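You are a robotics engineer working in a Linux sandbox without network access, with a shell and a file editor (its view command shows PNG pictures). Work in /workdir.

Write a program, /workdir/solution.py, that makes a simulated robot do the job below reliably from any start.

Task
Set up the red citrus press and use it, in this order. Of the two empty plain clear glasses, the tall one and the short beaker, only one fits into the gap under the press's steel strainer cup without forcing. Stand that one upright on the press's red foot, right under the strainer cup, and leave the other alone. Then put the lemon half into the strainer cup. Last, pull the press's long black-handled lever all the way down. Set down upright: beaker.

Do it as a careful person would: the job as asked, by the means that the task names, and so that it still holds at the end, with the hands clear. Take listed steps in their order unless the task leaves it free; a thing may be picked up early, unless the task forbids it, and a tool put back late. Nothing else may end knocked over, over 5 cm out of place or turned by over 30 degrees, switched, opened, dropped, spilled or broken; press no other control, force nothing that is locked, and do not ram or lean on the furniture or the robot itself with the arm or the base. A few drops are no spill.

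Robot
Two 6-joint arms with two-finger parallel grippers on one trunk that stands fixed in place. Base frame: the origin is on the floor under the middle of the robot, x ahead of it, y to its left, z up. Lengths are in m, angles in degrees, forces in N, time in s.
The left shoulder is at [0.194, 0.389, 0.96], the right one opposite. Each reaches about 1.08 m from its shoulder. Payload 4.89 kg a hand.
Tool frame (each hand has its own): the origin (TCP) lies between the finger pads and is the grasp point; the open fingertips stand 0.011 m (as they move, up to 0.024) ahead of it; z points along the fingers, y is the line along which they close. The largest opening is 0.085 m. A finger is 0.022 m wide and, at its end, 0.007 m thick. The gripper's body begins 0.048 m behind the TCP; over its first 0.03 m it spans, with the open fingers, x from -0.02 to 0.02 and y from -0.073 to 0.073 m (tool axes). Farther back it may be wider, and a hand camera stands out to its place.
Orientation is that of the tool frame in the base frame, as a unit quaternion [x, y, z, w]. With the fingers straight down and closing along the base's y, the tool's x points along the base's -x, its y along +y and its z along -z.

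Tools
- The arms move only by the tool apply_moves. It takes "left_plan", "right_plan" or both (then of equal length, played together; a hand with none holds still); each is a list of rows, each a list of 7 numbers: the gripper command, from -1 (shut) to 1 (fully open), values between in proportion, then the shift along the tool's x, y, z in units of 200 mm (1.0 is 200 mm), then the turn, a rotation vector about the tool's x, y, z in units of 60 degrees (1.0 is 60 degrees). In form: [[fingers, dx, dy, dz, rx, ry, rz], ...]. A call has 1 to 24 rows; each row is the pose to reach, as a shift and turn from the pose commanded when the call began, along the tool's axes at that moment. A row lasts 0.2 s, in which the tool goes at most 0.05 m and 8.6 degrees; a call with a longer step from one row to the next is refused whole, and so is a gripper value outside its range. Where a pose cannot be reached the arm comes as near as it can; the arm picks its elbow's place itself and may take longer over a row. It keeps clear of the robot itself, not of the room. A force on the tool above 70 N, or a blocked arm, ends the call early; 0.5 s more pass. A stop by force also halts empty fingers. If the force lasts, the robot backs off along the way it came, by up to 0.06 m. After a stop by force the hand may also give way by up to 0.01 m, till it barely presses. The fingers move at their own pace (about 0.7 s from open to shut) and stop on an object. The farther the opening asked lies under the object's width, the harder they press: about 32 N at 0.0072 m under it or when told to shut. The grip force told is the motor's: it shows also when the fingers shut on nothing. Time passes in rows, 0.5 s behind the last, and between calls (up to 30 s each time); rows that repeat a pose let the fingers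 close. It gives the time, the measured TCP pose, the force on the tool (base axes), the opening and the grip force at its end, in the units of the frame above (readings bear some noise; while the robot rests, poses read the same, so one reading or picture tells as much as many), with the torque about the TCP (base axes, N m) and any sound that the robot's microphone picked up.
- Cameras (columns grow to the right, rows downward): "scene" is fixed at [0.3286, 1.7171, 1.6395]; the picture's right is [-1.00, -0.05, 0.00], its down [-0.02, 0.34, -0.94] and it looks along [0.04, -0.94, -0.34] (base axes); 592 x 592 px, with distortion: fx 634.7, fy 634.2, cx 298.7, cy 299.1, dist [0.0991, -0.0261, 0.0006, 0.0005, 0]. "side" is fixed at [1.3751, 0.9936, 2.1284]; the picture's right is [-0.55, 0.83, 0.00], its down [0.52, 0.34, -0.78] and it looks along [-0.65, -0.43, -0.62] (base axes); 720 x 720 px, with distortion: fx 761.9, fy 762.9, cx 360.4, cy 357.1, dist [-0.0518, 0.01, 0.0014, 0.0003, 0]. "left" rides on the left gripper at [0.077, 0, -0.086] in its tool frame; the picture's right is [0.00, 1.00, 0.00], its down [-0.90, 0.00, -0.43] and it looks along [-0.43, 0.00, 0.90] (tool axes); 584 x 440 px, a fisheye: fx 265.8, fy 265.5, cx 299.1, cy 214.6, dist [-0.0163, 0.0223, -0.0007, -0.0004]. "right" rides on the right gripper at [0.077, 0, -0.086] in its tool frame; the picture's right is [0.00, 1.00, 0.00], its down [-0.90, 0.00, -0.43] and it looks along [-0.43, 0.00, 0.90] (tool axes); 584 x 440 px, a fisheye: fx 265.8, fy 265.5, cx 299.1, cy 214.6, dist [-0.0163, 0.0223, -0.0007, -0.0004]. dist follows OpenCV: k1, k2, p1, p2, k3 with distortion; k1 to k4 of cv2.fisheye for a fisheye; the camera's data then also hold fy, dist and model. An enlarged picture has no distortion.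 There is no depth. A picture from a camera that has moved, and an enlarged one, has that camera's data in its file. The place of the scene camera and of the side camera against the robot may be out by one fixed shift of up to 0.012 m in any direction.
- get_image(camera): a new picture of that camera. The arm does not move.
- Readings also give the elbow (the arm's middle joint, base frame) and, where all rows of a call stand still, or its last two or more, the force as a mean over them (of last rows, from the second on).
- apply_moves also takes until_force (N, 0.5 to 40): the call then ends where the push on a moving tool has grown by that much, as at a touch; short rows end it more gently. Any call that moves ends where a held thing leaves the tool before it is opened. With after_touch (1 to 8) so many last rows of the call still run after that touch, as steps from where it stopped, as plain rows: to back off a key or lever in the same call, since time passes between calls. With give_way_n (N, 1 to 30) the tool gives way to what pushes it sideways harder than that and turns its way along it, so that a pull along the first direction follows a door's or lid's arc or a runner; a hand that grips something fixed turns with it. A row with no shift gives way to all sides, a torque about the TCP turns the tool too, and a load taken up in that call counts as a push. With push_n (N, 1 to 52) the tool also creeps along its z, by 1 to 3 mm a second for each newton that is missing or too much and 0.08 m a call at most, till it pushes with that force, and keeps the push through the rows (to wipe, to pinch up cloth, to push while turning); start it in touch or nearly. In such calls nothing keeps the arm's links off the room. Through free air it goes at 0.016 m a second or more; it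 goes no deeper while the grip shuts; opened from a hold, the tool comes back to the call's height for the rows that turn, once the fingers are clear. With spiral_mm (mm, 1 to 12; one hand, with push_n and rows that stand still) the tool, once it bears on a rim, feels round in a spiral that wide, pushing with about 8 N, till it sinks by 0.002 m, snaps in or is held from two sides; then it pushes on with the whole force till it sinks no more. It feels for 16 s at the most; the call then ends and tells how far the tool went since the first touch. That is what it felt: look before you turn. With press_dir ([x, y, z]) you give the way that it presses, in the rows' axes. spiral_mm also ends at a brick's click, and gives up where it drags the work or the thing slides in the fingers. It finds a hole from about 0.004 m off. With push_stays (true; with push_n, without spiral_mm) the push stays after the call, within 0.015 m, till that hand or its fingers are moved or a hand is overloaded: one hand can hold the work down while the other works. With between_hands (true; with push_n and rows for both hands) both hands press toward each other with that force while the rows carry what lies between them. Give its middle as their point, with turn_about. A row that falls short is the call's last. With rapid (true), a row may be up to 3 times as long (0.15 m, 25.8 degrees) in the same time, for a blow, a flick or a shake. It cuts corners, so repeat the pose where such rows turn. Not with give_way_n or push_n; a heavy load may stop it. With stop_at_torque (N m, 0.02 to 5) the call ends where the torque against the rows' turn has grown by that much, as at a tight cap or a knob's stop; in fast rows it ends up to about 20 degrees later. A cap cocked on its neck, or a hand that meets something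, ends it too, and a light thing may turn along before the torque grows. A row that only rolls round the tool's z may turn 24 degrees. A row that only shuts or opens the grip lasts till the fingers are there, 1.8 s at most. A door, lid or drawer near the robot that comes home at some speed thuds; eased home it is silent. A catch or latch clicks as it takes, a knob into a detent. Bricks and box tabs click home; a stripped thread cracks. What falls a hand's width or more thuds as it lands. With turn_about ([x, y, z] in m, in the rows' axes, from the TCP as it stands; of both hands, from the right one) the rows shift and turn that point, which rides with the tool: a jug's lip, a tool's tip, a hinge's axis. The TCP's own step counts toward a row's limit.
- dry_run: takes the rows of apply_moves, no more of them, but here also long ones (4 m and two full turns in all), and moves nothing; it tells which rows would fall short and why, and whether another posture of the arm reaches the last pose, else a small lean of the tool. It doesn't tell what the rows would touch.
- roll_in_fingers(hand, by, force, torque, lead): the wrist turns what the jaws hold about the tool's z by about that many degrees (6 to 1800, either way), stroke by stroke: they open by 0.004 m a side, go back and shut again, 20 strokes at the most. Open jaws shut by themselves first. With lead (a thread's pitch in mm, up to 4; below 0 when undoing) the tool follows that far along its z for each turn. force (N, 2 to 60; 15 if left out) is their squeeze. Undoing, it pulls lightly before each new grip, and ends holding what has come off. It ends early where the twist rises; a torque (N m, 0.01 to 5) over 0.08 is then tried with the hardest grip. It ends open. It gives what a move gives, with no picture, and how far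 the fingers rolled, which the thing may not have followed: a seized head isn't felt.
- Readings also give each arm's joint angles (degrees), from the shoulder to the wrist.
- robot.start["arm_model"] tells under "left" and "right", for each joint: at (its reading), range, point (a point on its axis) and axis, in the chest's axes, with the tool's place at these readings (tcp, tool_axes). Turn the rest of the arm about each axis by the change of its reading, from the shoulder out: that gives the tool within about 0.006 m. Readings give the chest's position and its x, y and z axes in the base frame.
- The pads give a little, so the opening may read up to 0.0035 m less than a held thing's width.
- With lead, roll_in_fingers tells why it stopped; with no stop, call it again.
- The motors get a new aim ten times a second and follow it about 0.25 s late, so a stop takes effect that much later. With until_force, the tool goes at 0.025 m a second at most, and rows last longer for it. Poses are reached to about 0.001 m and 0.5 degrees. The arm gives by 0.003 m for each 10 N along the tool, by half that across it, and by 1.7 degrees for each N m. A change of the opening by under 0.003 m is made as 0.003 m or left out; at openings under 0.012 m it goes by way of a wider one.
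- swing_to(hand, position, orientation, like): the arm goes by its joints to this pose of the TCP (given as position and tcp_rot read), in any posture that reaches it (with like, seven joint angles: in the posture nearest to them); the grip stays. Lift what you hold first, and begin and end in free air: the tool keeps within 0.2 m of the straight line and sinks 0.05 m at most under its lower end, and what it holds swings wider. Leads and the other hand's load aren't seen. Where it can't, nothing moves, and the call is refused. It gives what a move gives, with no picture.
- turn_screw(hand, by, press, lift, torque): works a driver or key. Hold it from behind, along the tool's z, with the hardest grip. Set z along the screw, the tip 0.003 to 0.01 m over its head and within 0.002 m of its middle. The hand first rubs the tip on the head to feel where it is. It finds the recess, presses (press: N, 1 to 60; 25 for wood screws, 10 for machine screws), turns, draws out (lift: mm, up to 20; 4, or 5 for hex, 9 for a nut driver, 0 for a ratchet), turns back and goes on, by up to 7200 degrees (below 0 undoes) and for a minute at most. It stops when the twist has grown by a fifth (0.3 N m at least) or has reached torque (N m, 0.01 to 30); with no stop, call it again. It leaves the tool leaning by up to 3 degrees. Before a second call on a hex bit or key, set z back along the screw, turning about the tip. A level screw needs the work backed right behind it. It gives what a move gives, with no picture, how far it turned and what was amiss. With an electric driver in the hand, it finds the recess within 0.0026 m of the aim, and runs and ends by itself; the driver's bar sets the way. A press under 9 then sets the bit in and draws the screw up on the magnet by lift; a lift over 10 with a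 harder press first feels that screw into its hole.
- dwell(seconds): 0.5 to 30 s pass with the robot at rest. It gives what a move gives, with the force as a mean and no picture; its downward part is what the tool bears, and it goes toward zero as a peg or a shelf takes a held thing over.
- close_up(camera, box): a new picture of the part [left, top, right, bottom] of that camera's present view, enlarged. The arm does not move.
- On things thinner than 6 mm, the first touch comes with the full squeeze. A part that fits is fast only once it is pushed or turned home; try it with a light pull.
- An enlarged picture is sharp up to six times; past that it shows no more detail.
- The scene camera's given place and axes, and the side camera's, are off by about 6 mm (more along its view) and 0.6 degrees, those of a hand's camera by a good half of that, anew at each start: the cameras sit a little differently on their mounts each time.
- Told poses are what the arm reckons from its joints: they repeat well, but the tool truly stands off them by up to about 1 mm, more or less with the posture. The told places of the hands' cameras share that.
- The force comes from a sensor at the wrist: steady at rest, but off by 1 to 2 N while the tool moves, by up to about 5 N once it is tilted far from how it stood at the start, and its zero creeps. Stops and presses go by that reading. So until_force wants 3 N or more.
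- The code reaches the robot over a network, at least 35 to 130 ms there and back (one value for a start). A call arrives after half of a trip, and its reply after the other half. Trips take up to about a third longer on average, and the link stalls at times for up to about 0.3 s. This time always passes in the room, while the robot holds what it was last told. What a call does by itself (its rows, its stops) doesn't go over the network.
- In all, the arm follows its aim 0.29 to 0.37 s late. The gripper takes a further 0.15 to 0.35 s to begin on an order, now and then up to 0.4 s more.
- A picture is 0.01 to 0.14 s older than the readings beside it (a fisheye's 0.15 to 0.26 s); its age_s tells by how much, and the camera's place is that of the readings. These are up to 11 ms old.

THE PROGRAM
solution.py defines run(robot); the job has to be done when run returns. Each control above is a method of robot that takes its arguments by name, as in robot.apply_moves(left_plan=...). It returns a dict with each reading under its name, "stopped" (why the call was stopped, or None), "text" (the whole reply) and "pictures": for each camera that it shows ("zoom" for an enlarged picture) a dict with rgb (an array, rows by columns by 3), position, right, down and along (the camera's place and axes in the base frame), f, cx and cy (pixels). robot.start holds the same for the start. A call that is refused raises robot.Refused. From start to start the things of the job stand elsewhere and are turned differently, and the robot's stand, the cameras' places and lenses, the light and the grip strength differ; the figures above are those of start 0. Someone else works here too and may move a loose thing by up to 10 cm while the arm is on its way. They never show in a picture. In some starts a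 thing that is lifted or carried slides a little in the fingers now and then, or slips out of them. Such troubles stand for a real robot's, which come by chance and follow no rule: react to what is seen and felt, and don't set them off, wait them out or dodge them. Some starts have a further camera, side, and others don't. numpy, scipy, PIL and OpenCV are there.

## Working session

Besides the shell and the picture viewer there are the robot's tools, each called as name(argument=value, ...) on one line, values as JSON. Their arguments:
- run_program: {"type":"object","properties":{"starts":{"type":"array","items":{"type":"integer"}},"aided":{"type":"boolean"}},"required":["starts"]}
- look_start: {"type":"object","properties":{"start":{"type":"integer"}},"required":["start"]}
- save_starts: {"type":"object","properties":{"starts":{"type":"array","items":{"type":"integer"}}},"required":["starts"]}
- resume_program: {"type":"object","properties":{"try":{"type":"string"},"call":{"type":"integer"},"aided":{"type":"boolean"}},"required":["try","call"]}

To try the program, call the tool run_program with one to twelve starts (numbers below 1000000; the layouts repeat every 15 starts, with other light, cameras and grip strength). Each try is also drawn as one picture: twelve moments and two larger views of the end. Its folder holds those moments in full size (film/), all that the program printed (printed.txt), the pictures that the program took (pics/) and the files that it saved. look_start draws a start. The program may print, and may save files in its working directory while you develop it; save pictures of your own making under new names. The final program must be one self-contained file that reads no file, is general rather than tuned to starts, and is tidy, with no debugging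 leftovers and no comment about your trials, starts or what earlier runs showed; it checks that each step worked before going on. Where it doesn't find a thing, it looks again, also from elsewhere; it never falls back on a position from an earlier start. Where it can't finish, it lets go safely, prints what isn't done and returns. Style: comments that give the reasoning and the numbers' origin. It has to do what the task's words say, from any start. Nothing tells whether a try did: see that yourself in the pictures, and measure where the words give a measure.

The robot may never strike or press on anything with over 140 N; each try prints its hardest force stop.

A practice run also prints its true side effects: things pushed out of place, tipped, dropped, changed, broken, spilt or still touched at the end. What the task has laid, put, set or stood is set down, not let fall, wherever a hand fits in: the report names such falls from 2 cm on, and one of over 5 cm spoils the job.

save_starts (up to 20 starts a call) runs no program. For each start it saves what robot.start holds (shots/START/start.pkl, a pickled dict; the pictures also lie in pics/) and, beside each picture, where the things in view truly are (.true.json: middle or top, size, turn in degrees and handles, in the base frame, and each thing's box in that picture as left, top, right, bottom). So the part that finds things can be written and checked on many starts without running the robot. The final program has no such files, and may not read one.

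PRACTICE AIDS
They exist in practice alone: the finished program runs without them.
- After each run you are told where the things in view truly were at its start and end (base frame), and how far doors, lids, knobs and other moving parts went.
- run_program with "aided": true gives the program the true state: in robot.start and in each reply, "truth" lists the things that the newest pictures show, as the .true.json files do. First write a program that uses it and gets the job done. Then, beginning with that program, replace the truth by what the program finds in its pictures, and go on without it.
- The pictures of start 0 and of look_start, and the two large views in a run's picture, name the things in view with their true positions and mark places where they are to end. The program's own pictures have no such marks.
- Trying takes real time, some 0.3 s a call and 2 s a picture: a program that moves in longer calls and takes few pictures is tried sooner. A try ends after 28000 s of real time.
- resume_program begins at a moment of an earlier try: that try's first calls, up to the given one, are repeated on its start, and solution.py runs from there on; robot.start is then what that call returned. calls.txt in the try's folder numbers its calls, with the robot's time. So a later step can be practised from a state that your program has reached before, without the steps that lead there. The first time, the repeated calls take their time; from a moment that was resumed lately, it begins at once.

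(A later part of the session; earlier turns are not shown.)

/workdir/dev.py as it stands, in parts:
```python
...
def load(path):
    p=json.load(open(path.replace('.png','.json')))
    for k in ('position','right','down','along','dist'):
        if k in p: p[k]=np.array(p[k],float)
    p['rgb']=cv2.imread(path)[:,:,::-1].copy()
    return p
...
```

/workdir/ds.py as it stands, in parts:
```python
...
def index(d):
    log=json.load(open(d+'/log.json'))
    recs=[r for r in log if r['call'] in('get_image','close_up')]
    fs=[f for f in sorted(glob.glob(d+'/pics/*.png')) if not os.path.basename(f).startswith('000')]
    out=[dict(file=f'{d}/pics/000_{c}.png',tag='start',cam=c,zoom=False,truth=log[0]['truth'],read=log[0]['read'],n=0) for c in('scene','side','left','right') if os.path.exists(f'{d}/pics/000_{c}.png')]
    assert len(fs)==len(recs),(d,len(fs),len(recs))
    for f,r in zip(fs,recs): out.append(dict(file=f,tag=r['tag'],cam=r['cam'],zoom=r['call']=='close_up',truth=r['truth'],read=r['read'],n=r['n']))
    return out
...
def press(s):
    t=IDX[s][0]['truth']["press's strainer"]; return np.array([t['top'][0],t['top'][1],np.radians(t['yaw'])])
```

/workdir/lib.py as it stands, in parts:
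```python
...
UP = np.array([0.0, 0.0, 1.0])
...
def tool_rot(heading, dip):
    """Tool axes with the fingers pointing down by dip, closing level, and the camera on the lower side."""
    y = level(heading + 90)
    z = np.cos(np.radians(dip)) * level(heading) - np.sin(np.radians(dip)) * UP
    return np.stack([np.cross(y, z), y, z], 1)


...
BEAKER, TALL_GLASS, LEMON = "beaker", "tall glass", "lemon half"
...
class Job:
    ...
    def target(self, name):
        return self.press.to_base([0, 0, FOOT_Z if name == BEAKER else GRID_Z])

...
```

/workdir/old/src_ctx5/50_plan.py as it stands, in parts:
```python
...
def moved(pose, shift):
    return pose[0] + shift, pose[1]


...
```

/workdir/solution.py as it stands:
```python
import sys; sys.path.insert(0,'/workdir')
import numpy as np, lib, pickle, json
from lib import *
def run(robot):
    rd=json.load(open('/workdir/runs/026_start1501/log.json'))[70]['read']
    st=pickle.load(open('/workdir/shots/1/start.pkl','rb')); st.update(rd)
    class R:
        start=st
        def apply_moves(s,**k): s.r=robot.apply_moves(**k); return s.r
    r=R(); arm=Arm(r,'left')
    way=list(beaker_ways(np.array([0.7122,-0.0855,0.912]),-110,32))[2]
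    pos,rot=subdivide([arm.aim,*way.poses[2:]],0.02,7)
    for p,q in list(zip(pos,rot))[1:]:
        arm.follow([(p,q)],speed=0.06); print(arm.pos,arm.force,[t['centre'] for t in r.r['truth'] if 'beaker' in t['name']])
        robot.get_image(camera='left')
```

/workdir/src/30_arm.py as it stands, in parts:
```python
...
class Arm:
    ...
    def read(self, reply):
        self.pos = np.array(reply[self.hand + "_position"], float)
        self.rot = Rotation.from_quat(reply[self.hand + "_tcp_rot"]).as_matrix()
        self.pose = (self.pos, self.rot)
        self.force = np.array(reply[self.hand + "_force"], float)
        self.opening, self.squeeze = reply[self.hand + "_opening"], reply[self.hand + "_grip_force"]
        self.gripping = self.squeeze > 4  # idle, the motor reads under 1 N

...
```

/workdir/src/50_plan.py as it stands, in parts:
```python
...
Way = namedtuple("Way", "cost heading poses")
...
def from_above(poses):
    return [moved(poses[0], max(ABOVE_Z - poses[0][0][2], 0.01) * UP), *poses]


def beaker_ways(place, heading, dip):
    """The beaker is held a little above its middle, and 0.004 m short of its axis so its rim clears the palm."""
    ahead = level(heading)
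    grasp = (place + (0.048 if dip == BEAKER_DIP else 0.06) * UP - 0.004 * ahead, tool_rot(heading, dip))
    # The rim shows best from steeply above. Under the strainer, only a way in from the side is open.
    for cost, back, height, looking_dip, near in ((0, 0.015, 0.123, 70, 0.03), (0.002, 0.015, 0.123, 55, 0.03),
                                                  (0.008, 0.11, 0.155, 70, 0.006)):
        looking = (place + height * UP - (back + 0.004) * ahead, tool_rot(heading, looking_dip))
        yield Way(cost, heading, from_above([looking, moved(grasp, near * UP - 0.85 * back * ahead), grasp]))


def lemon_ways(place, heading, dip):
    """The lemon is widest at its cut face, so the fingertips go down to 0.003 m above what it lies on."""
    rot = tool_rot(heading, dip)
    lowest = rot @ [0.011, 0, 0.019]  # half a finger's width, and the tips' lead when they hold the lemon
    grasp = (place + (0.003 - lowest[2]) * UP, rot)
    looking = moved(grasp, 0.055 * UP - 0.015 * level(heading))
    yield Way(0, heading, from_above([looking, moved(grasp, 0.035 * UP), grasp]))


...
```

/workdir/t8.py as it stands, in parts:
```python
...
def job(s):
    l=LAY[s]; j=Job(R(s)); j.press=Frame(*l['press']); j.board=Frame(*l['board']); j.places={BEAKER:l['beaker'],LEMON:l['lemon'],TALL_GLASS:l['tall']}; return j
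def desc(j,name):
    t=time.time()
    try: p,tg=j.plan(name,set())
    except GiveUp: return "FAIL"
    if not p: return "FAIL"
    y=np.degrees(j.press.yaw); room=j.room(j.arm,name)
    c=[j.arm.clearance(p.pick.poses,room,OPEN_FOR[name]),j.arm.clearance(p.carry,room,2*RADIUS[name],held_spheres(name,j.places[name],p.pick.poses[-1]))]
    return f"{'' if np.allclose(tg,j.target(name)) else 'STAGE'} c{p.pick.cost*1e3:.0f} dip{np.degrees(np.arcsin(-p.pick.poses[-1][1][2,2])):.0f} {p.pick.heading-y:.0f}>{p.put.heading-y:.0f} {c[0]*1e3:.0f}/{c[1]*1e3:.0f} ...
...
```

```bash
cd /workdir && cat src/40_vision.py; cat devsol.py inject.py rep.py build.sh
```

```text
# ---------------------------------------------------------------------------------------------------
# Finding things in pictures
# ---------------------------------------------------------------------------------------------------
# There is no depth, but every thing has a known size and stands on a known level. So each finder takes
# an array of places where the thing might stand and scores how well the picture agrees with each.

class View:
    """One picture with the geometry of its camera.

    mount is how the camera truly sits against its told place: a shift and a rotation vector in its own axes.
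    """

    def __init__(self, name, picture, mount):
        self.name, self.picture, self.mount = name, picture, mount
        self.rgb = np.asarray(picture["rgb"], np.float32)

    def camera(self, mount=None):
        """The camera's position and its axes (right, down, along) as columns."""
        mount = self.mount if mount is None else mount
        position = np.array(self.picture["position"], float)
        axes = np.array([self.picture[key] for key in ("right", "down", "along")], float).T
        return position + axes @ mount[:3], axes @ Rotation.from_rotvec(mount[3:]).as_matrix()

    def project(self, points, mount=None):
        """Pixels by OpenCV's lens models; points too far off the axis for them land far outside the picture."""
        position, axes = self.camera(mount)
        x, y, z = np.moveaxis((np.asarray(points, float) - position) @ axes, -1, 0)
        r, k = np.hypot(x, y) + 1e-12, self.picture.get("dist")
        if self.picture.get("model") == "fisheye":
            off_axis = np.arctan2(r, z)
            scale = off_axis * np.polyval([*k[::-1], 1], off_axis ** 2) / r
            a, b, valid = x * scale, y * scale, off_axis < 1.1
        else:
            a, b, valid = x / np.maximum(z, 1e-6), y / np.maximum(z, 1e-6), r < (3 * z if k is None else z)
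            if k is not None:
                r2 = a * a + b * b
                scale = np.polyval([k[4], k[1], k[0], 1], r2)
                a, b = (a * scale + 2 * k[2] * a * b + k[3] * (r2 + 2 * a * a),
                        b * scale + 2 * k[3] * a * b + k[2] * (r2 + 2 * b * b))
        f = self.picture["f"]
        pixels = np.stack([self.picture["cx"] + f * a, self.picture["cy"] + self.picture.get("fy", f) * b], -1)
        return np.where(valid[..., None], pixels, -1e4)

    def sample(self, image, points):
        """Values of an image at a 2-D array of points; NaN outside the picture."""
        pixels = self.project(points).astype(np.float32)
        return cv2.remap(image, pixels, None, cv2.INTER_LINEAR, borderValue=[np.nan] * 4)

    def scale(self, point):
        """Pixels per metre at a point."""
        across = unit(np.cross(point - self.camera()[0], UP) + 1e-9) * 0.001
        return np.linalg.norm(self.project(point + across) - self.project(point)) / 0.001


def peak(scores):
    return np.unravel_index(np.argmax(scores), scores.shape)


def mean_seen(maps):
    """The mean over those of several maps that hold a value, else 0."""
    return np.nansum(maps, 0) / np.maximum(np.isfinite(maps).sum(0), 1)


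def contrast(image, inside, around):
    """At every place, the mean over a shape less the mean over its surround."""
    kernel = inside / inside.sum() - around / around.sum()
    return cv2.filter2D(image.astype(np.float32), -1, kernel.astype(np.float32), borderType=cv2.BORDER_REPLICATE)


def match_rectangle(image, step, low, high, yaws, bonus=0.0):
    """Score, index and yaw of the best place for a rectangle that is brighter than the 0.025 m round it."""
    patch = grid([0, 0, 0], np.hypot(*np.maximum(np.abs(low), np.abs(high))) + 0.03, step)
    shape, matches = box((*low, -1), (*high, 1)), []
    for yaw in yaws:
        outside = shape(patch @ turn(UP, yaw))
        scores = bonus + contrast(image, outside < 0, (outside > 0) & (outside < 0.025))
        matches.append((scores.max(), peak(scores), yaw))
    return max(matches)


def redness(view):
    """0 to 1, as a share of the brightness. Unequal green and blue count against it, to rule out wood and syrup."""
    r, g, b = np.moveaxis(cv2.GaussianBlur(view.rgb, (0, 0), 0.8), -1, 0)
    return np.clip(((r - np.maximum(g, b) - 0.7 * np.abs(g - b)) / (r + 15) - 0.15) / 0.22, 0, 1)


def match_press(views, near=None):
    """The press's frame to about 0.01 m, and a score: up to 1 for a red foot, plus 0.5 for a red column on it."""
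    if near is None:  # anywhere within the arms' reach
        step, yaws = 0.008, np.radians(np.arange(0, 360, 5))
        places = grid([0.7, 0, 0], (0.6, 1.1), step)
    else:
        step, yaws = 0.003, near.yaw + np.radians(np.arange(-40, 41, 2))
        places = grid(near.to_base(PIVOT * FLAT), 0.3, step)
    red = [redness(view) for view in views]

    def red_at(z):
        return mean_seen([view.sample(image, places + z * UP) for view, image in zip(views, red)])

    column = np.mean([red_at(z) for z in np.arange(FOOT_Z + 0.028, PIVOT[2] - 0.005, 0.03)], 0)
    low, high = FOOT_LOW - PIVOT[:2], FOOT_HIGH - PIVOT[:2]  # the foot, as it lies round the column
    score, index, yaw = match_rectangle(red_at(FOOT_Z), step, low, high, yaws, column / 2)
    x, y, _ = places[index] - turn(UP, yaw) @ PIVOT
    return Frame(x, y, yaw), score


def match_grid(view, press, radius=0.037, reach=0.028):
    """The middle of the strainer's grid, and the correlation with its white rings, which lie 0.007 m apart.

    Rings and spokes share the pattern, so a grid in plain sight gives about 0.5.
    """
    step = 0.0005
    places = press.to_base(grid([0, 0, GRID_Z], radius + reach, step))
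    patch = np.nan_to_num(view.sample(view.rgb.mean(2), places), nan=128)
    r = np.linalg.norm(grid([0, 0, 0], radius, step), axis=-1)
    rings = np.cos(2 * np.pi * (r - 0.004) / 0.007) * ((r > 0.009) & (r < radius))
    match = cv2.matchTemplate(patch, rings.astype(np.float32), cv2.TM_CCOEFF_NORMED)
    return places[tuple(np.array(peak(match)) + len(rings) // 2)], match.max()


def match_screw(view, press, screw):
    """A screw head near its expected place, as a 0.009 m spot unlike the paint round it, and a score up to 1."""
    step = 0.0005
    places = press.to_base(grid(screw, 0.02, step))
    patch = view.sample(view.rgb, places)
    if np.isnan(patch).any():
        return None, 0
    r = np.linalg.norm(grid([0, 0, 0], 0.009, step), axis=-1)
    unlike = np.linalg.norm(patch - cv2.medianBlur(patch.astype(np.uint8), 41), axis=-1)
    scores = contrast(np.minimum(unlike / 60, 1), r < 0.0045, (r > 0.0055) & (r < 0.009))
    return places[peak(scores)], scores.max()


def press_marks(view, press):
    """(view, point on the press, where it was found) for the grid and for each screw in plain sight.

    Under a third of the full score a match is chance.
    """
    marks = []
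    found, score = match_grid(view, press)
    if score > 0.15:
        marks.append((view, GRID_Z * UP, found))
        press = Frame(*found[:2], press.yaw)
    eye = press.from_base(view.camera()[0])
    screens = union([FIXTURES[part] for part in ("column", "bracket", "strainer", "syrup")])
    for screw in SCREWS:
        if screens(screw + np.arange(0.02, 0.3, 0.004)[:, None] * unit(eye - screw)).min() > 0.015:
            found, score = match_screw(view, press, screw)
            if score > 0.3:
                marks.append((view, screw, found))
    return marks


def fit_press(marks, press):
    """The press's frame and the camera's mount that best explain the marks, and by how far each is missed."""
    noise = 0.0007  # about one step of the searches
    pixels = [view.project(found) for view, _, found in marks]
    scales = [view.scale(found) for view, _, found in marks]

    def misfit(x):
        frame = Frame(*x[:3])
        misses = [(view.project(frame.to_base(point), x[3:]) - pixel) / scale / noise
                  for (view, point, _), pixel, scale in zip(marks, pixels, scales)]
        # A hand camera is said to sit off by about 0.003 m and 0.3 degrees.
        return np.concatenate([*misses, x[3:6] / 0.003, x[6:] / np.radians(0.3)])

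    fit = least_squares(misfit, [*press.origin[:2], press.yaw, *np.zeros(6)], loss="soft_l1", x_scale=0.01)
    return Frame(*fit.x[:3]), fit.x[3:], np.linalg.norm(fit.fun[:-6].reshape(-1, 2), axis=1) * noise


def match_board(view, places, step):
    """The pale cutting board's frame, and a score up to 1; the counter sets the brightness to compare with."""
    bright = np.nan_to_num(view.sample(view.rgb[..., :2].mean(2), places + BOARD_Z * UP))
    counter, top = np.percentile(bright[bright > 0], [50, 97])
    pale = np.clip((bright - counter) / (top - counter + 1), 0, 1)
    score, index, yaw = match_rectangle(pale, step, -BOARD_SIZE / 2, BOARD_SIZE / 2, np.radians(np.arange(0, 180, 3)))
    return Frame(*places[index][:2], yaw), score


def thin_lines(view, sigma):
    """For each of 12 directions, how clearly a thin line runs through each pixel, from 0 to 1.

    A line curves the brightness across itself but not along, and unlike an edge has no slope at its middle.
    On the logarithm, faint lines count alike in light and shade; 1.5 % of the brightness gives a half.
    """
    image = cv2.GaussianBlur(np.log(view.rgb.mean(2) + 20), (0, 0), sigma)
    x, y = (cv2.Sobel(image, -1, *order) * sigma / 8 for order in ((1, 0), (0, 1)))
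    xx, xy, yy = (cv2.Sobel(image, -1, *order) * sigma ** 2 / 4 for order in ((2, 0), (1, 1), (0, 2)))
    maps = []
    for angle in np.arange(12) * np.pi / 12:
        c, s = float(np.cos(angle)), float(np.sin(angle))
        across, along = xx * s * s - 2 * xy * c * s + yy * c * c, xx * c * c + 2 * xy * c * s + yy * s * s
        line = np.maximum(np.abs(across) - np.abs(along) - 1.5 * np.abs(y * c - x * s), 0)
        maps.append(cv2.GaussianBlur(cv2.dilate(line / (line + 0.015), np.ones((3, 3))), (0, 0), sigma / 2))
    return np.array(maps)


def rim_scores(view, name, places):
    """How much of a glass's rim, the one part of it that always shows, is seen for each place, up to 1."""
    middles = places + HEIGHT[name] * UP
    # The wall is 0.002 m thick: that sets the ring's radius and the blur that brings it out best.
    ring = [view.project(middles + (RADIUS[name] - 0.001) * level(angle)) for angle in range(0, 360, 9)]
    lines = thin_lines(view, max(0.0007 * view.scale(middles.mean((0, 1))), 0.8))
    lines = np.pad(lines, ((0, 0), (1, 1), (1, 1)))  # what lies outside the picture scores nothing
    total = 0
    for k, here in enumerate(ring):
        tangent = ring[k - 1] - ring[(k + 1) % len(ring)]
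        direction = np.round(np.arctan2(tangent[..., 1], tangent[..., 0]) * 12 / np.pi).astype(int) % 12
        column, row = np.moveaxis(np.clip(np.round(here + 1), 0, np.array(lines.shape[:0:-1]) - 1).astype(int), -1, 0)
        # Lines that cross the ring count against it, so that grain and print cancel out.
        total = total + lines[direction, row, column] - lines[direction - 6, row, column]
    return total / len(ring)


def lemon_scores(view, places):
    """On how much of its outline a lemon half at each place is yellower inside than outside, up to 1.

    Only the outline counts, since glare may bleach the middle and the board is yellowish itself.
    """
    r, g, b = np.moveaxis(cv2.GaussianBlur(view.rgb, (0, 0), 1.0), -1, 0)
    yellow = (2 * np.minimum(r, g) - r - b) / (r + 15)
    skin = np.array([RADIUS[LEMON] * np.cos(rise) * level(heading) + LEMON_DOME * np.sin(rise) * UP
                     for rise in np.radians(range(0, 90, 10)) for heading in range(0, 360, 10)])
    hull = cv2.convexHull(view.project(places.mean((0, 1)) + skin).astype(np.float32), returnPoints=False)
    outline = skin[hull[:, 0]]
    middle, total = outline.mean(0), 0
    for point in outline:
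        # 0.002 m to either side of it; a step of 0.15 in yellowness is a clear one.
        inside, outside = (view.sample(yellow, places + middle + k * (point - middle)) for k in (0.93, 1.08))
        total = total + np.nan_to_num(np.tanh((inside - outside) / 0.15))
    return total / len(outline)


def possible(view, press, name, places):
    """Where a thing could stand and be seen: in the cup, or on the counter and not in or behind a fixture."""
    places, eye = press.from_base(places), press.from_base(view.camera()[0])
    if places[..., 2].min() > SPOUT_Z:
        return np.hypot(places[..., 0], places[..., 1]) < CUP_RADIUS
    solid = union([shape for part, shape in FIXTURES.items() if part not in ("counter", "foot")])
    top = places + HEIGHT[name] * UP
    roomy = np.minimum(solid(places + 0.01 * UP), solid(top - 0.01 * UP)) > 0.015
    unhidden = np.minimum.reduce([solid(top + far * unit(eye - top)) for far in np.arange(0.02, 0.2, 0.02)]) > 0
    return roomy & unhidden & (FIXTURES["counter"](places - 0.1 * UP) < 0)
import sys; sys.path.insert(0,'/workdir')
import numpy as np, lib, traceback, os
from spy import Spy
np.set_printoptions(precision=4,suppress=True,linewidth=200)
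def run(robot0):
    robot=Spy(robot0); say=lambda *a: robot.say('   #',*[round(float(x),3) if isinstance(x,(float,np.floating)) else x for x in a])
    Base=lib.Job
    class J(Base):
        def scores(s,*a): r=Base.scores(s,*a); s.last=r.max(); return r
        def spot(s,view,name,near,reach): r=Base.spot(s,view,name,near,reach); say('spot',name,r,s.last); return r
        def find_press(s): Base.find_press(s); say('coarse',s.press.origin,s.press.yaw)
        def measure_press(s): Base.measure_press(s); say('fine',np.array([*s.press.origin[:2],s.press.yaw]),s.mount*1000)
        def survey(s):
            Base.survey(s); T={'beaker':'juice beaker'}
            say('board',s.board and s.press.from_base(s.board.origin),s.board and np.degrees(s.board.yaw-s.press.yaw),1)
            say('survey',*[(n[:4],p.round(3).tolist(),T.get(n,n) in robot.th and round(1e3*float(np.linalg.norm(p[:2]-robot.th[T.get(n,n)]['centre'][:2])),1)) for n,p in s.places.items()])
        def plan(s,name,banned): p,t=Base.plan(s,name,banned); say('plan',name,p and (p.pick.heading,p.put.heading,len(p.carry)),t); return p,t
        def move(s,*a): r=Base.move(s,*a); say('move',r); return r
        def escape(s,name): say('LOST',name); Base.escape(s,name)
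        def make_way(s,arm,path): r=Base.make_way(s,arm,path); r or say('noway'); return r
        def work_lever(s,arm,hold): r=Base.work_lever(s,arm,hold); say('lever',arm.hand,tuple(hold),r); return r
    lib.Job=J
    if os.path.exists('/workdir/inject.py'):
        import inject; inject.apply(lib,robot,say)
    try: lib.run(robot)
    except Exception as e: robot.say(traceback.format_exc()); print('CRASH',repr(e))
import os, numpy as np
def apply(lib,robot,say):
    n=int(os.getcwd().split('start')[-1]); mode,k=n//1500,n%15
    J=lib.Job; st={'on':True}
    if mode in(1,2):   # beaker set down off centre
        a=np.radians(n*77%360); d=(0.012 if mode==1 else 0.022)*np.array([np.cos(a),np.sin(a),0])
        T,SD=J.target,J.set_down
        def target(s,name): return T(s,name)+(d if name==lib.BEAKER and st['on'] else 0)
        def set_down(s,name,way):
            SD(s,name,way)
            if name==lib.BEAKER and way.poses[-1][0][2]>0.955 and np.linalg.norm((way.poses[-1][0]-T(s,name))[:2])<0.04 and st['on']:
                st['on']=False; say('INJ',d.round(3)); s.check(name)
        J.target,J.set_down=target,set_down
    if mode in(3,4,5,6,7):   # thing let go on the way
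        name,leg,part={3:(lib.BEAKER,1,.6),4:(lib.BEAKER,2,.7),5:(lib.LEMON,2,.6),6:(lib.LEMON,3,.9),7:(lib.BEAKER,1,.5)}[mode]
        C=J.carry
        def carry(s,nm,plan):
            if nm!=name or not st['on']: return C(s,nm,plan)
            st['on']=False; F=s.arm.follow
            def follow(poses,*a,**kw):
                if poses[0] is plan.carry[leg]:
                    del s.arm.follow
                    p,r=lib.subdivide([s.arm.aim,poses[0]],0.002,1); i=int(len(p)*part)
                    F([(p[i],r[i])],*a,**kw); say('INJ drop')
                    if mode==7: raise lib.GiveUp('test')
                    s.arm.grip(0.072 if name==lib.BEAKER else 0.062); return 'the held thing left the tool'
                return F(poses,*a,**kw)
            s.arm.follow=follow
            return C(s,nm,plan)
        J.carry=carry
    if mode: robot.start['pictures'].pop('side',None)
"""Short report of a run's logs: python3 rep.py 015 [starts]"""
import sys,glob,re,json,numpy as np
for d in sorted(glob.glob(f'/workdir/runs/{sys.argv[1]}_start*'),key=lambda d:int(d.split('start')[-1])):
    s=int(d.split('start')[-1])
    if sys.argv[2:] and str(s) not in sys.argv[2:]: continue
    L=open(d+'/log.txt').read().split('\n'); N=[l[5:] for l in L if l.startswith('   #')]; J=json.load(open(d+'/log.json'))
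    f=lambda l,k=-1: float(l.split()[k]); out=[f'{s}({s%15})']
    for l in N:
        if l.startswith('survey'): out.append('S['+','.join(f'{a[0]}{b}' for a,b in re.findall(r"\('(\w+)', \[[^\]]*\], ([\w.]+)\)",l))+']')
        elif l.startswith('spot'): out.append(l[5]+('?' if 'None' in l else '')+f'{f(l):.2f}'[1:])
        elif l.startswith('move') : out.append('|' if 'True' in l else 'BAN')
        elif l.startswith(('LOST','noway','INJ')): out.append(l.upper())
        elif l.startswith('plan') and 'None' in l: out.append('NOPLAN')
        elif l.startswith('lever'): out.append(l[6:].replace(' ',''))
    T=J[-1]['truth']; c=np.array(T["press's strainer"]['top'][:2])
    out+=['off %.0f/%.0f'%tuple(1e3*np.linalg.norm(T[n]['centre'][:2]-c) for n in('juice beaker','lemon half'))]
    out+=['S%.0f'%max(max(r['read'].get(h+'_grip_force',0) for h in('left','right')) for r in J)]
    out+=['F%.0f'%max(max(r['read'].get(h+'_force',[0,0,0])[2] for h in('left','right')) for r in J)]
    out+=['min%.1f'%min(r['truth']['press lever']['now'] for r in J)]
    out+=[l[:80] for l in L if l.startswith('REFUSED')]
    print(*out)
#!/bin/bash
cd /workdir; cat src/[0-9]*.py > lib.py
```

```bash
cd /workdir && cat spy.py | head -60; ls runs | tr '\n' ' '; python3 rep.py 026 1501; python3 rep.py 024
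```

```text
import json, sys, numpy as np
class Spy:
    """Development wrapper: logs every call with the truth to log.json / log.txt."""
    def __init__(s,robot):
        s.r=robot; s.start=robot.start; s.Refused=robot.Refused; s.n=0; s.log=[]; s.th={t['name']:t for t in robot.start.get('truth',[])}; s.tag=''
        s.out=open('log.txt','w',buffering=1); s.read={}
    def say(s,*a): print(*a,file=s.out)
    def __getattr__(s,name):
        def f(**kw):
            try: r=getattr(s.r,name)(**kw)
            except s.Refused as e: s.say('REFUSED',name,e); raise
            s.n+=1
            for t in r.get('truth',[]): s.th[t['name']]=t
            s.read={**s.read,**{k:v for k,v in r.items() if k.startswith(('left_','right_','clock'))}}
            fr=sys._getframe(1); names=[]
            while fr and fr.f_code.co_name!='run': names.append(fr.f_code.co_name); fr=fr.f_back
            tag='/'.join(n for n in names[::-1] if not n.startswith('<'))
            s.log.append(dict(n=s.n,call=name,tag=s.tag or tag,cam=kw.get('camera'),truth={k:dict(v) for k,v in s.th.items()},read=s.read,stopped=r['stopped']))
            json.dump(s.log,open('log.json','w'))
            if name=='apply_moves':
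                h='left' if 'left_plan' in kw else 'right'
                heard=[l for l in r['text'].split('\n') if 'heard' in l]
                s.say(s.n,r['clock'],tag,h[0],r[h+'_position'],'F',r[h+'_force'],'o',r[h+'_opening'],r[h+'_grip_force'],(r['stopped'] or '')[:130],heard or '',
                      *[(n[:5],*s.th[n]['centre'],s.th[n].get('tilt')) for n in('juice beaker','lemon half') if n in s.th],s.th.get('press lever',{}).get('now',''))
            return r
        return f
002_start6 003_start0 004_start0 005_start3 006_start3 007_start0 007_start1 008_start10 008_start11 008_start12 008_start13 008_start14 008_start2 008_start4 008_start5 008_start6 008_start7 008_start8 008_start9 009_start15 009_start16 009_start22 010_start13 011_start0 011_start12 011_start13 011_start7 012_start13 013_start13 014_start0 014_start12 014_start13 014_start7 015_start1 015_start10 015_start11 015_start14 015_start2 015_start3 015_start4 015_start5 015_start6 015_start7 015_start8 015_start9 016_start7 017_start7 018_start7 019_start7 020_start14 020_start7 021_start1 021_start10 021_start11 021_start2 021_start3 021_start4 021_start5 021_start6 021_start7 021_start8 021_start9 022_start20 022_start37 024_start15 024_start17 024_start18 024_start19 024_start21 024_start23 024_start24 024_start25 024_start26 024_start27 024_start28 024_start52 025_start24 026_start10508 026_start1501 026_start1507 026_start3004 026_start3012 026_start4502 026_start6005 026_start7503 026_start9006 027_start1501 1501(1) l.97 S[l1.0,b0.4,tFalse] b.53 INJ [0.011 0.004 0.   ] b.61 | b.72 BAN l.97 S[l0.9,t4.2,b2.5] NOPLAN l.97 S[l0.9,t4.2] b.64 NOPLAN l.97 S[l0.9,t4.2] b.58 NOPLAN l.97 S[l0.9,b2.5,t4.2] NOPLAN l.97 S[l0.9,t4.2] b.60 NOPLAN l.97 S[l0.9,t4.2] b.60 NOPLAN l.97 S[l0.9,t4.2] b.61 NOPLAN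 l.97 S[l0.9,t4.2,b0.8] NOPLAN off 30/529 S30 F3 min100.0
15(0) l.99 b.68 b.55 l.99 l.98 l.85 b.58 left(-15,60,1) off 1/1 S37 F56 min-0.0
17(2) l.98 b.66 b.59 l.97 l.97 l.93 b.62 left(-15,0,1) off 1/3 S44 F44 min0.0
18(3) l.95 b.65 b.53 l.94 l.72 l.89 b.54 left(-15,0,1) off 1/0 S35 F44 min-0.0
19(4) l.98 b.66 b.63 l.98 l.97 l.28 l.30 l.35 l.99 l.86 l.85 b.62 left(0,-20,1) off 0/2 S34 F44 min-0.0
21(6) l.98 b.60 b.57 l.97 l.94 l.94 b.61 right(0,-20,1) off 1/1 S32 F47 min-0.0
23(8) l.98 b.53 b.54 l.98 l.96 l.95 b.55 right(0,-20,1) off 1/2 S32 F47 min-0.0
24(9) l.99 b.69 b.61 l.94 l.74 l.84 b.61 right(0,0,1) right(0,-20,1) right(15,0,1) right(15,-20,1) right(30,0,1) right(30,-20,1) off 1/5 S21 F40 min-0.0
25(10) l.99 b.67 b.55 l.98 l.89 l.76 b.53 right(0,-20,1) off 1/1 S29 F40 min-0.0
26(11) l.98 b.58 b.62 l.97 l.95 l.95 b.61 right(0,-20,1) off 1/1 S36 F46 min-0.0
27(12) l.99 b.66 b.54 l.98 l.97 l.91 b.56 right(0,-20,1) off 1/1 S36 F55 min0.0
28(13) l.97 b.57 b.59 l.97 l.94 l.81 b.58 right(0,-20,1) off 1/1 S26 F43 min-0.0
52(7) l.98 b.72 l.95 b.71 b.57 l.97 l.88 l.76 b.56 right(0,0,1) off 1/1 S38 F39 min-0.0
```

```bash
cd /workdir && cat > t16.py <<'E'
import glob,json,numpy as np
for d in sorted(glob.glob('runs/0[12]*_start*')):
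    try: J=json.load(open(d+'/log.json'))
    except Exception: continue
    for a,b in zip(J,J[1:]):
        for n in('juice beaker','lemon half'):
            if n in a['truth'] and n in b['truth']:
                p,q=np.array(a['truth'][n]['centre']),np.array(b['truth'][n]['centre'])
                if np.linalg.norm(p-q)>0.02 and not any(w in b['tag'] for w in('carry','set_down','escape','check')) and max(a['read'].get(h+'_grip_force',0) for h in('left','right'))<4:
                    ds=[min(np.linalg.norm(np.array(r['read'].get(h+'_position',[9,9,9]))-p) for h in('left','right')) for r in(a,b)]
                    print(d[5:],n[:5],b['n'],b['call'],b['tag'][-40:],'jump %.0f'%(1e3*np.linalg.norm(p-q)),'dist %.3f %.3f'%tuple(ds),b['read'].get('clock'))
E
python3 t16.py; grep -v '^   #' runs/026_start1501/log.txt | cut -c1-200 | sed -n 1,32p
```

```text
014_start12 lemon 96 apply_moves bring/follow jump 53 dist 0.192 0.063 115.5
015_start2 juice 40 apply_moves bring/move/follow jump 51 dist 0.168 0.083 40.1
015_start9 juice 40 apply_moves bring/move/follow jump 59 dist 0.168 0.082 36.3
021_start3 lemon 81 apply_moves bring/move/follow jump 58 dist 0.170 0.062 86.5
021_start4 lemon 81 apply_moves bring/move/follow jump 52 dist 0.171 0.064 82.9
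021_start6 lemon 81 apply_moves bring/move/follow jump 65 dist 0.170 0.063 83.5
021_start7 juice 77 apply_moves bring/move/follow jump 54 dist 0.168 0.082 85.4
021_start7 juice 78 dwell bring/move/picture jump 40 dist 0.092 0.092 86.5
021_start9 juice 40 apply_moves bring/move/follow jump 53 dist 0.169 0.082 35.4
026_start1501 juice 72 apply_moves bring/move/move/follow jump 32 dist 0.161 0.008 83.1
026_start1507 lemon 135 apply_moves bring/move/move/follow jump 69 dist 0.170 0.063 168.7
026_start1507 lemon 136 dwell bring/move/move/picture jump 31 dist 0.100 0.100 169.9
026_start7503 juice 39 apply_moves bring/move/move/follow jump 77 dist 0.169 0.083 39.3
4 3.5 measure_press/measure_press/look/travel/follow l [0.5769, 0.1056, 1.3435] F [0.0, 0.0, -0.9] o 0.0853 0.1   ('juice', 0.662, 0.078, 0.943, 0) ('lemon', 0.893, 0.403, 0.94, 0) 100.0
8 7.9 measure_press/measure_press/look/travel/follow l [0.6209, -0.0932, 1.16] F [-0.4, 0.1, -0.5] o 0.0853 0.1   ('juice', 0.662, 0.078, 0.943, 0) ('lemon', 0.893, 0.403, 0.94, 0) 100.0
12 13.0 measure_press/measure_press/look/travel/follow l [0.6963, -0.0055, 1.1754] F [-1.3, -0.3, 0.6] o 0.0853 0.0   ('juice', 0.662, 0.078, 0.943, 0) ('lemon', 0.893, 0.403, 0.94, 0) 100.0
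16 18.8 bring/find/survey/survey/look/travel/follow l [0.6913, 0.1305, 1.2999] F [0.5, -0.4, -0.4] o 0.0853 0.1   ('juice', 0.662, 0.078, 0.943, 0) ('lemon', 0.893, 0.403, 0.94, 0) 100.0
28 27.1 bring/find/survey/survey/look/travel/follow l [0.6807, 0.2303, 1.3169] F [-0.7, -0.3, 0.3] o 0.0853 0.1   ('juice', 0.662, 0.078, 0.943, 0) ('lemon', 0.893, 0.403, 0.94, 0) 100.0
37 33.4 bring/find/survey/survey/look/travel/follow l [0.7342, 0.2709, 1.3171] F [-0.8, 0.0, 0.3] o 0.0853 0.0   ('juice', 0.662, 0.078, 0.943, 0) ('lemon', 0.893, 0.403, 0.94, 0) 100.0
46 41.4 bring/move/move/travel/follow l [0.6676, 0.0959, 1.1106] F [-0.2, 1.0, 0.9] o 0.0853 0.1   ('juice', 0.662, 0.078, 0.943, 0) ('lemon', 0.893, 0.403, 0.94, 0) 100.0
48 43.2 bring/move/move/follow l [0.6681, 0.0966, 1.0227] F [-1.3, 0.4, 1.2] o 0.0853 0.1   ('juice', 0.662, 0.078, 0.943, 0) ('lemon', 0.893, 0.403, 0.94, 0) 100.0
52 48.4 bring/move/move/follow l [0.663, 0.0818, 0.9482] F [-4.7, 1.0, 2.0] o 0.0853 0.0   ('juice', 0.662, 0.078, 0.943, 0) ('lemon', 0.893, 0.403, 0.94, 0) 100.0
53 50.6 bring/move/move/take/grip/follow l [0.6629, 0.0818, 0.9485] F [-4.7, 1.5, 1.8] o 0.0647 30.1   ('juice', 0.662, 0.078, 0.943, 0) ('lemon', 0.893, 0.403, 0.94, 0) 100.0
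54 51.9 bring/move/move/carry/follow l [0.6628, 0.0818, 0.9681] F [-5.1, 0.8, 0.2] o 0.0647 29.7   ('juice', 0.661, 0.078, 0.962, 0) ('lemon', 0.893, 0.403, 0.94, 0) 100.0
55 54.2 bring/move/move/carry/follow l [0.7537, 0.0303, 0.9797] F [-5.5, 1.4, 0.9] o 0.0647 29.7   ('juice', 0.752, 0.026, 0.974, 0) ('lemon', 0.893, 0.403, 0.94, 0) 100.0
56 56.1 bring/move/move/carry/follow l [0.7269, -0.0448, 0.974] F [-5.2, 1.3, 1.3] o 0.0647 29.6   ('juice', 0.725, -0.049, 0.968, 0) ('lemon', 0.893, 0.403, 0.94, 0) 100.0
57 57.5 bring/move/move/carry/follow l [0.7129, -0.0828, 0.9683] F [-5.2, 1.5, 0.6] o 0.0647 30.3   ('juice', 0.711, -0.087, 0.962, 0) ('lemon', 0.893, 0.403, 0.94, 0) 100.0
58 59.2 bring/move/move/carry/set_down/set_down/follow l [0.7127, -0.0827, 0.9603] F [-5.2, 1.6, 2.7] o 0.0647 29.8 stopped in row 6 (left hand): the force on the tool changed by as much as was asked;
59 60.5 bring/move/move/carry/set_down/set_down/grip/follow l [0.7127, -0.0827, 0.9603] F [-5.2, 1.3, 2.5] o 0.0853 0.1   ('juice', 0.711, -0.087, 0.955, 0) ('lemon', 0.893, 0.403, 0.94, 0) 100.0
60 62.6 bring/move/move/carry/set_down/set_down/withdraw/follow l [0.7452, 0.0059, 0.9661] F [-5.5, 0.9, 1.8] o 0.0853 0.1   ('juice', 0.711, -0.087, 0.955, 0) ('lemon', 0.893, 0.403, 0.94, 0) 100.0
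61 64.9 bring/move/move/carry/set_down/set_down/withdraw/follow l [0.7508, 0.0217, 1.1096] F [-1.6, 0.7, 1.1] o 0.0853 0.1   ('juice', 0.711, -0.087, 0.955, 0) ('lemon', 0.893, 0.403, 0.94, 0) 100.0
62 67.2 bring/move/move/carry/set_down/check/look/travel/follow l [0.6765, -0.0252, 1.0991] F [-2.3, -0.5, 0.2] o 0.0853 0.1   ('juice', 0.711, -0.087, 0.955, 0) ('lemon', 0.893, 0.403, 0.94, 0) 100.0
66 71.8 bring/move/move/travel/follow l [0.751, 0.0213, 1.1103] F [-1.5, -0.3, 0.6] o 0.0853 0.1   ('juice', 0.711, -0.087, 0.955, 0) ('lemon', 0.893, 0.403, 0.94, 0) 100.0
68 73.2 bring/move/move/follow l [0.751, 0.0211, 1.067] F [-1.5, 0.7, 1.2] o 0.0853 0.0   ('juice', 0.711, -0.087, 0.955, 0) ('lemon', 0.893, 0.403, 0.94, 0) 100.0
72 83.1 bring/move/move/follow l [0.7136, -0.0813, 0.9601] F [-4.7, 1.4, 2.1] o 0.0853 0.0   ('juice', 0.686, -0.107, 0.955, 0) ('lemon', 0.893, 0.403, 0.94, 0) 100.0
73 84.4 bring/move/move/take/grip/follow l [0.7135, -0.0813, 0.96] F [-4.8, 1.6, 1.7] o 0.056 0.0   ('juice', 0.695, -0.12, 0.955, 0) ('lemon', 0.893, 0.403, 0.94, 0) 100.0
74 85.7 bring/move/move/grip/follow l [0.7135, -0.0813, 0.96] F [-4.7, 1.8, 1.3] o 0.0853 0.1   ('juice', 0.695, -0.12, 0.955, 0) ('lemon', 0.893, 0.403, 0.94, 0) 100.0
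75 87.8 bring/move/move/withdraw/follow l [0.7459, 0.0053, 0.966] F [-5.7, 1.1, 1.1] o 0.0853 0.0   ('juice', 0.695, -0.12, 0.955, 0) ('lemon', 0.893, 0.403, 0.94, 0) 100.0
76 90.1 bring/move/move/withdraw/follow l [0.7511, 0.0213, 1.1099] F [-2.0, -0.5, 0.2] o 0.0853 0.0   ('juice', 0.695, -0.12, 0.955, 0) ('lemon', 0.893, 0.403, 0.94, 0) 100.0
77 94.9 bring/find/survey/survey/look/travel/follow l [0.66, 0.0652, 1.3169] F [-0.1, -0.9, -1.1] o 0.0853 0.1   ('juice', 0.695, -0.12, 0.955, 0) ('lemon', 0.893, 0.403, 0.94, 0) 100.0
89 102.3 bring/find/survey/survey/look/travel/follow l [0.6917, 0.131, 1.3002] F [-0.3, 0.0, 0.0] o 0.0853 0.0   ('juice', 0.695, -0.12, 0.955, 0) ('lemon', 0.893, 0.403, 0.94, 0) 100.0
98 109.0 bring/find/survey/survey/look/travel/follow l [0.6813, 0.2308, 1.3171] F [-0.5, -0.7, 0.1] o 0.0853 0.0   ('juice', 0.695, -0.12, 0.955, 0) ('lemon', 0.893, 0.403, 0.94, 0) 100.0
107 115.3 bring/find/survey/survey/look/travel/follow l [0.7348, 0.2715, 1.3167] F [-1.1, 0.0, 0.4] o 0.0853 0.1   ('juice', 0.695, -0.12, 0.955, 0) ('lemon', 0.893, 0.403, 0.94, 0) 100.0
116 140.8 bring/find/survey/survey/look/travel/follow l [0.6601, 0.0653, 1.3171] F [0.4, 0.2, -1.2] o 0.0853 0.1   ('juice', 0.695, -0.12, 0.955, 0) ('lemon', 0.893, 0.403, 0.94, 0) 100.0
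128 148.3 bring/find/survey/survey/look/travel/follow l [0.6922, 0.1307, 1.2999] F [-0.2, -0.6, -0.2] o 0.0853 0.0   ('juice', 0.695, -0.12, 0.955, 0) ('lemon', 0.893, 0.403, 0.94, 0) 100.0
```

```bash
cd /workdir && cat t8.py; python3 - <<'E'
import re
p='src/50_plan.py'; s=open(p).read()
old=s[s.index("    # The rim shows best from steeply above."):s.index("def lemon_ways")]
new='''    # The last look is taken as late as can be, and the rim shows best from steeply above. Under the
    # strainer, only a way in from the side is open.
    for cost, back, height, looking_dip, near in ((0, 0.015, 0.123, 70, 0.03), (0.002, 0.015, 0.123, 55, 0.03),
                                                  (0.008, 0.07, 0.105, 70, 0.006), (0.01, 0.11, 0.155, 70, 0.006)):
        looking = (place + height * UP - (back + 0.004) * ahead, tool_rot(heading, looking_dip))
        yield Way(cost, heading, from_above([looking, moved(grasp, near * UP - 0.85 * back * ahead), grasp]))


'''
open(p,'w').write(s.replace(old,new))
E
./build.sh
```

```text
import pickle, time, sys
from lib import *
LAY=pickle.load(open('lay.pkl','rb'))
class R:
    def __init__(s,k): s.start=pickle.load(open(f'shots/{k}/start.pkl','rb'))
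def job(s):
    l=LAY[s]; j=Job(R(s)); j.press=Frame(*l['press']); j.board=Frame(*l['board']); j.places={BEAKER:l['beaker'],LEMON:l['lemon'],TALL_GLASS:l['tall']}; return j
def desc(j,name):
    t=time.time()
    try: p,tg=j.plan(name,set())
    except GiveUp: return "FAIL"
    if not p: return "FAIL"
    y=np.degrees(j.press.yaw); room=j.room(j.arm,name)
    c=[j.arm.clearance(p.pick.poses,room,OPEN_FOR[name]),j.arm.clearance(p.carry,room,2*RADIUS[name],held_spheres(name,j.places[name],p.pick.poses[-1]))]
    return f"{'' if np.allclose(tg,j.target(name)) else 'STAGE'} c{p.pick.cost*1e3:.0f} dip{np.degrees(np.arcsin(-p.pick.poses[-1][1][2,2])):.0f} {p.pick.heading-y:.0f}>{p.put.heading-y:.0f} {c[0]*1e3:.0f}/{c[1]*1e3:.0f} n{len(p.carry)} {time.time()-t:.1f}s"
if __name__=='__main__':
  for s in range(15):
    j=job(s); a=desc(j,BEAKER); j.places[BEAKER]=j.target(BEAKER); b=desc(j,LEMON); j.places[LEMON]=j.target(LEMON)
    print(s,a,'|',b,'|',[(a.hand[0],tuple(st)) for a,st in j.plan_lever()[:4]],flush=True)
```

```bash
cd /workdir && cat > t17.py <<'E'
from t8 import *
from multiprocessing import Pool
def f(s):
    out=[str(s)]
    j=job(s); out.append(desc(j,BEAKER))
    for d in ((0.012,0),(-0.012,0),(0,0.012),(0,-0.012),(0,0.03)):
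        j=job(s); j.places[BEAKER]=j.target(BEAKER)+j.press.rot@[*d,0]
        out.append(desc(j,BEAKER).split(' n')[0].replace(' dip32',''))
    return ' |'.join(out)
if __name__=='__main__':
    with Pool(4) as p: print('\n'.join(p.map(f,range(15))))
E
nproc; time python3 t17.py
```

```text
2
0 | c0 dip32 -85>-85 14/8 n4 2.6s | c8 -115>-115 20/8 | c8 -105>-105 14/8 | c8 -135>-135 12/8 | c8 -125>-125 10/4 | c0 -95>-95 8/8
1 | c0 dip32 -120>-120 11/8 n4 2.7s | c8 -110>-110 19/8 | c8 -110>-110 14/8 | c8 -120>-120 23/8 | c8 -20>-20 9/8 | c2 -90>-90 11/8
2 | c0 dip32 -90>-90 14/8 n4 2.7s | c8 -120>-120 17/8 | c8 -110>-110 14/8 | c8 -130>-130 16/8 | c8 -20>-20 9/8 | c2 -90>-90 11/8
3 | c0 dip32 -130>-130 15/8 n4 2.6s | c8 -120>-120 17/8 | c8 -110>-110 14/8 | c8 -130>-130 16/8 | c8 -20>-20 9/8 | c2 -90>-90 11/8
4 | c0 dip32 -40>-40 15/8 n4 2.5s | c8 -120>-120 17/8 | c8 -110>-110 14/8 | c8 -130>-130 16/8 | c8 -20>-20 9/8 | c2 -90>-90 11/8
5 | c0 dip32 -80>-80 15/8 n4 2.5s | c8 -120>-120 17/8 | c8 -110>-110 14/8 | c8 -120>-120 23/8 | c8 -20>-20 9/8 | c2 -90>-90 11/8
6 | c0 dip32 -20>-20 15/8 n4 2.6s | c8 -120>-120 17/8 | c8 -110>-110 14/8 | c8 -130>-130 16/8 | c8 -20>-20 9/8 | c2 -90>-90 11/8
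7 |STAGE c0 dip55 -145>-145 24/8 n4 7.6s | c8 -115>-115 20/8 | c8 -105>-105 14/8 | c8 -135>-135 12/8 | c8 -15>-15 8/8 | c0 -95>-95 8/8
8 | c0 dip32 -110>-110 15/8 n4 2.4s | c8 -120>-120 17/8 | c8 -110>-110 14/8 | c8 -130>-130 16/8 | c8 -20>-20 9/8 | c2 -90>-90 11/8
9 | c0 dip32 -60>-60 15/8 n4 2.5s | c8 -110>-110 19/8 | c8 -110>-110 14/8 | c8 -120>-120 23/8 | c8 -20>-20 9/8 | c2 -90>-90 11/8
10 | c0 dip32 -30>-30 11/8 n4 2.4s | c8 -120>-120 17/8 | c8 -110>-110 14/8 | c8 -120>-120 23/8 | c8 -20>-20 9/8 | c2 -90>-90 11/8
11 | c0 dip32 -10>-10 10/8 n4 2.6s | c8 -120>-120 17/8 | c8 -110>-110 14/8 | c8 -130>-130 16/8 | c8 -20>-20 9/8 | c2 -90>-90 11/8
12 | c0 dip32 -20>-20 14/8 n4 2.5s | c8 -120>-120 17/8 | c8 -110>-110 14/8 | c8 -120>-120 23/8 | c8 -20>-20 9/8 | c2 -90>-90 11/8
13 | c0 dip32 -60>-60 15/8 n4 2.5s | c8 -120>-120 17/8 | c8 -110>-110 14/8 | c8 -120>-120 23/8 | c8 -20>-20 9/8 | c2 -90>-90 11/8
14 |STAGE c0 dip55 -30>-30 16/8 n4 7.2s | c8 -110>-110 19/8 | c8 -110>-110 14/8 | c8 -120>-120 23/8 | c8 -20>-20 9/8 | c2 -90>-90 11/8
real	1m4.172s
user	2m3.350s
sys	0m0.621s
```

```bash
cd /workdir && python3 - <<'E'
p='src/50_plan.py'; s=open(p).read()
s=s.replace("(0.008, 0.07, 0.105, 70, 0.006), (0.01, 0.11, 0.155, 70, 0.006)):","(0.008, 0.07, 0.105, 70, 0.006)):")
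open(p,'w').write(s)
E
./build.sh; cp devsol.py solution.py
```

```text
(no output)
```

run_program(starts=[1501,1507,3005,3010], aided=true)

```text
start 1501: the program ran to its end; ended at 250 s after 207 calls; force stops 0; side effects: none; picture: runs/028_start1501/film.png
truly, at the start (base frame, m): juice beaker middle [0.662, 0.078, 0.943], turned 159.0 degrees; foot of the press top [0.7, -0.09, 0.912], turned 0.0 degrees; lemon half middle [0.893, 0.403, 0.94], turned 91.0 degrees; press's strainer top [0.7, -0.09, 1.075], turned 0.0 degrees; press lever middle [0.7, -0.201, 1.298], turned to 100.0 degrees (shut 100.0, open 0.0); syrup pump middle [0.865, -0.101, 1.094], slid to -0.0 (shut 0.0, open 0.013)
truly, at the end (base frame, m): juice beaker middle [0.7, -0.09, 0.955], turned 156.0 degrees; foot of the press top [0.7, -0.09, 0.912], turned 0.0 degrees; lemon half middle [0.7, -0.089, 1.092], turned 92.0 degrees; press's strainer top [0.7, -0.09, 1.075], turned 0.0 degrees; press lever middle [0.7, -0.201, 1.298], turned to 100.0 degrees (shut 100.0, open 0.0); syrup pump middle [0.865, -0.101, 1.094], slid to -0.0 (shut 0.0, open 0.013)
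truly, parts that move: press lever turns from 100 (shut) to 0 (open) degrees: 100 at the start, -0 to 100 on the way, 100 at the end; syrup pump slides from 0 (shut) to 13 (open) mm: -0 at the start, -0 to -0 on the way, -0 at the end; top bar drawer unit drawer slides from 0 (shut) to 475 (open) mm: 0 at the start, 0 to 0 on the way, 0 at the end; second bar drawer unit drawer slides from 0 (shut) to 475 (open) mm: 0 at the start, 0 to 0 on the way, 0 at the end
Done: the beaker and the lemon half are in place, and the lever went all the way down.

start 1507: the program ran to its end; ended at 262 s after 181 calls; force stops 0; side effects: none; picture: runs/028_start1507/film.png
truly, at the start (base frame, m): juice beaker middle [0.363, 0.561, 0.943], turned 179.0 degrees; foot of the press top [0.523, 0.396, 0.912], turned 45.0 degrees; lemon half middle [0.286, 0.803, 0.94], turned 57.0 degrees; press's strainer top [0.523, 0.396, 1.075], turned 45.0 degrees; press lever middle [0.601, 0.318, 1.298], turned to 100.0 degrees (shut 100.0, open 0.0)
truly, at the end (base frame, m): juice beaker middle [0.523, 0.396, 0.955], turned 180.0 degrees; foot of the press top [0.523, 0.396, 0.912], turned 45.0 degrees; lemon half middle [0.523, 0.399, 1.093], turned 58.0 degrees; press's strainer top [0.523, 0.396, 1.075], turned 45.0 degrees; press lever middle [0.601, 0.318, 1.298], turned to 100.0 degrees (shut 100.0, open 0.0); syrup pump middle [0.648, 0.505, 1.094], slid to -0.0 (shut 0.0, open 0.013)
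truly, parts that move: press lever turns from 100 (shut) to 0 (open) degrees: 100 at the start, -0 to 100 on the way, 100 at the end; syrup pump slides from 0 (shut) to 13 (open) mm: -0 at the start, -0 to -0 on the way, -0 at the end; second bar drawer unit drawer slides from 0 (shut) to 475 (open) mm: 0 at the start, 0 to 0 on the way, 0 at the end
Done: the beaker and the lemon half are in place, and the lever went all the way down.

start 3005: the program ran to its end; ended at 283 s after 243 calls; force stops 0; side effects: none; picture: runs/028_start3005/film.png
truly, at the start (base frame, m): juice beaker middle [0.852, 0.072, 0.943], turned 65.0 degrees; foot of the press top [0.7, -0.04, 0.912], turned 0.0 degrees; lemon half middle [0.786, 0.334, 0.94], turned -60.0 degrees; press's strainer top [0.7, -0.04, 1.075], turned 0.0 degrees; press lever middle [0.7, -0.151, 1.298], turned to 100.0 degrees (shut 100.0, open 0.0); syrup pump middle [0.865, -0.051, 1.094], slid to -0.0 (shut 0.0, open 0.013)
truly, at the end (base frame, m): juice beaker middle [0.852, 0.072, 0.943], turned 65.0 degrees; foot of the press top [0.7, -0.04, 0.912], turned 0.0 degrees; lemon half middle [0.786, 0.334, 0.94], turned -60.0 degrees; press's strainer top [0.7, -0.04, 1.075], turned 0.0 degrees; press lever middle [0.7, -0.151, 1.298], turned to 100.0 degrees (shut 100.0, open 0.0); syrup pump middle [0.865, -0.051, 1.094], slid to -0.0 (shut 0.0, open 0.013); wooden board middle [0.841, 0.385, 0.911], turned 3.0 degrees
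truly, parts that move: press lever turns from 100 (shut) to 0 (open) degrees: 100 at the start, 100 to 100 on the way, 100 at the end; syrup pump slides from 0 (shut) to 13 (open) mm: -0 at the start, -0 to -0 on the way, -0 at the end
Not done: stand the beaker under the strainer; put the lemon half into the strainer; pull the lever down (the beaker is not in its place: there is no clear way to move it).

start 3010: the program ran to its end; ended at 277 s after 225 calls; force stops 0; side effects: none; picture: runs/028_start3010/film.png
truly, at the start (base frame, m): juice beaker middle [0.842, 0.185, 0.943], turned -130.0 degrees; foot of the press top [0.7, -0.04, 0.912], turned 0.0 degrees; lemon half middle [0.793, 0.375, 0.94], turned 145.0 degrees; press's strainer top [0.7, -0.04, 1.075], turned 0.0 degrees; press lever middle [0.7, -0.151, 1.298], turned to 100.0 degrees (shut 100.0, open 0.0); syrup pump middle [0.865, -0.051, 1.094], slid to -0.0 (shut 0.0, open 0.013)
truly, at the end (base frame, m): juice beaker middle [0.842, 0.185, 0.943], turned -130.0 degrees; foot of the press top [0.7, -0.04, 0.912], turned 0.0 degrees; lemon half middle [0.793, 0.375, 0.94], turned 145.0 degrees; press's strainer top [0.7, -0.04, 1.075], turned 0.0 degrees; press lever middle [0.7, -0.151, 1.298], turned to 100.0 degrees (shut 100.0, open 0.0); syrup pump middle [0.865, -0.051, 1.094], slid to -0.0 (shut 0.0, open 0.013); lid middle [0.99, -0.04, 1.066], turned 170.0 degrees; sugar syrup bottle middle [0.865, -0.07, 0.981], turned 180.0 degrees
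truly, parts that move: press lever turns from 100 (shut) to 0 (open) degrees: 100 at the start, 100 to 100 on the way, 100 at the end; syrup pump slides from 0 (shut) to 13 (open) mm: -0 at the start, -0 to -0 on the way, -0 at the end
Not done: stand the beaker under the strainer; put the lemon half into the strainer; pull the lever down (the beaker is not in its place: there is no clear way to move it).
```

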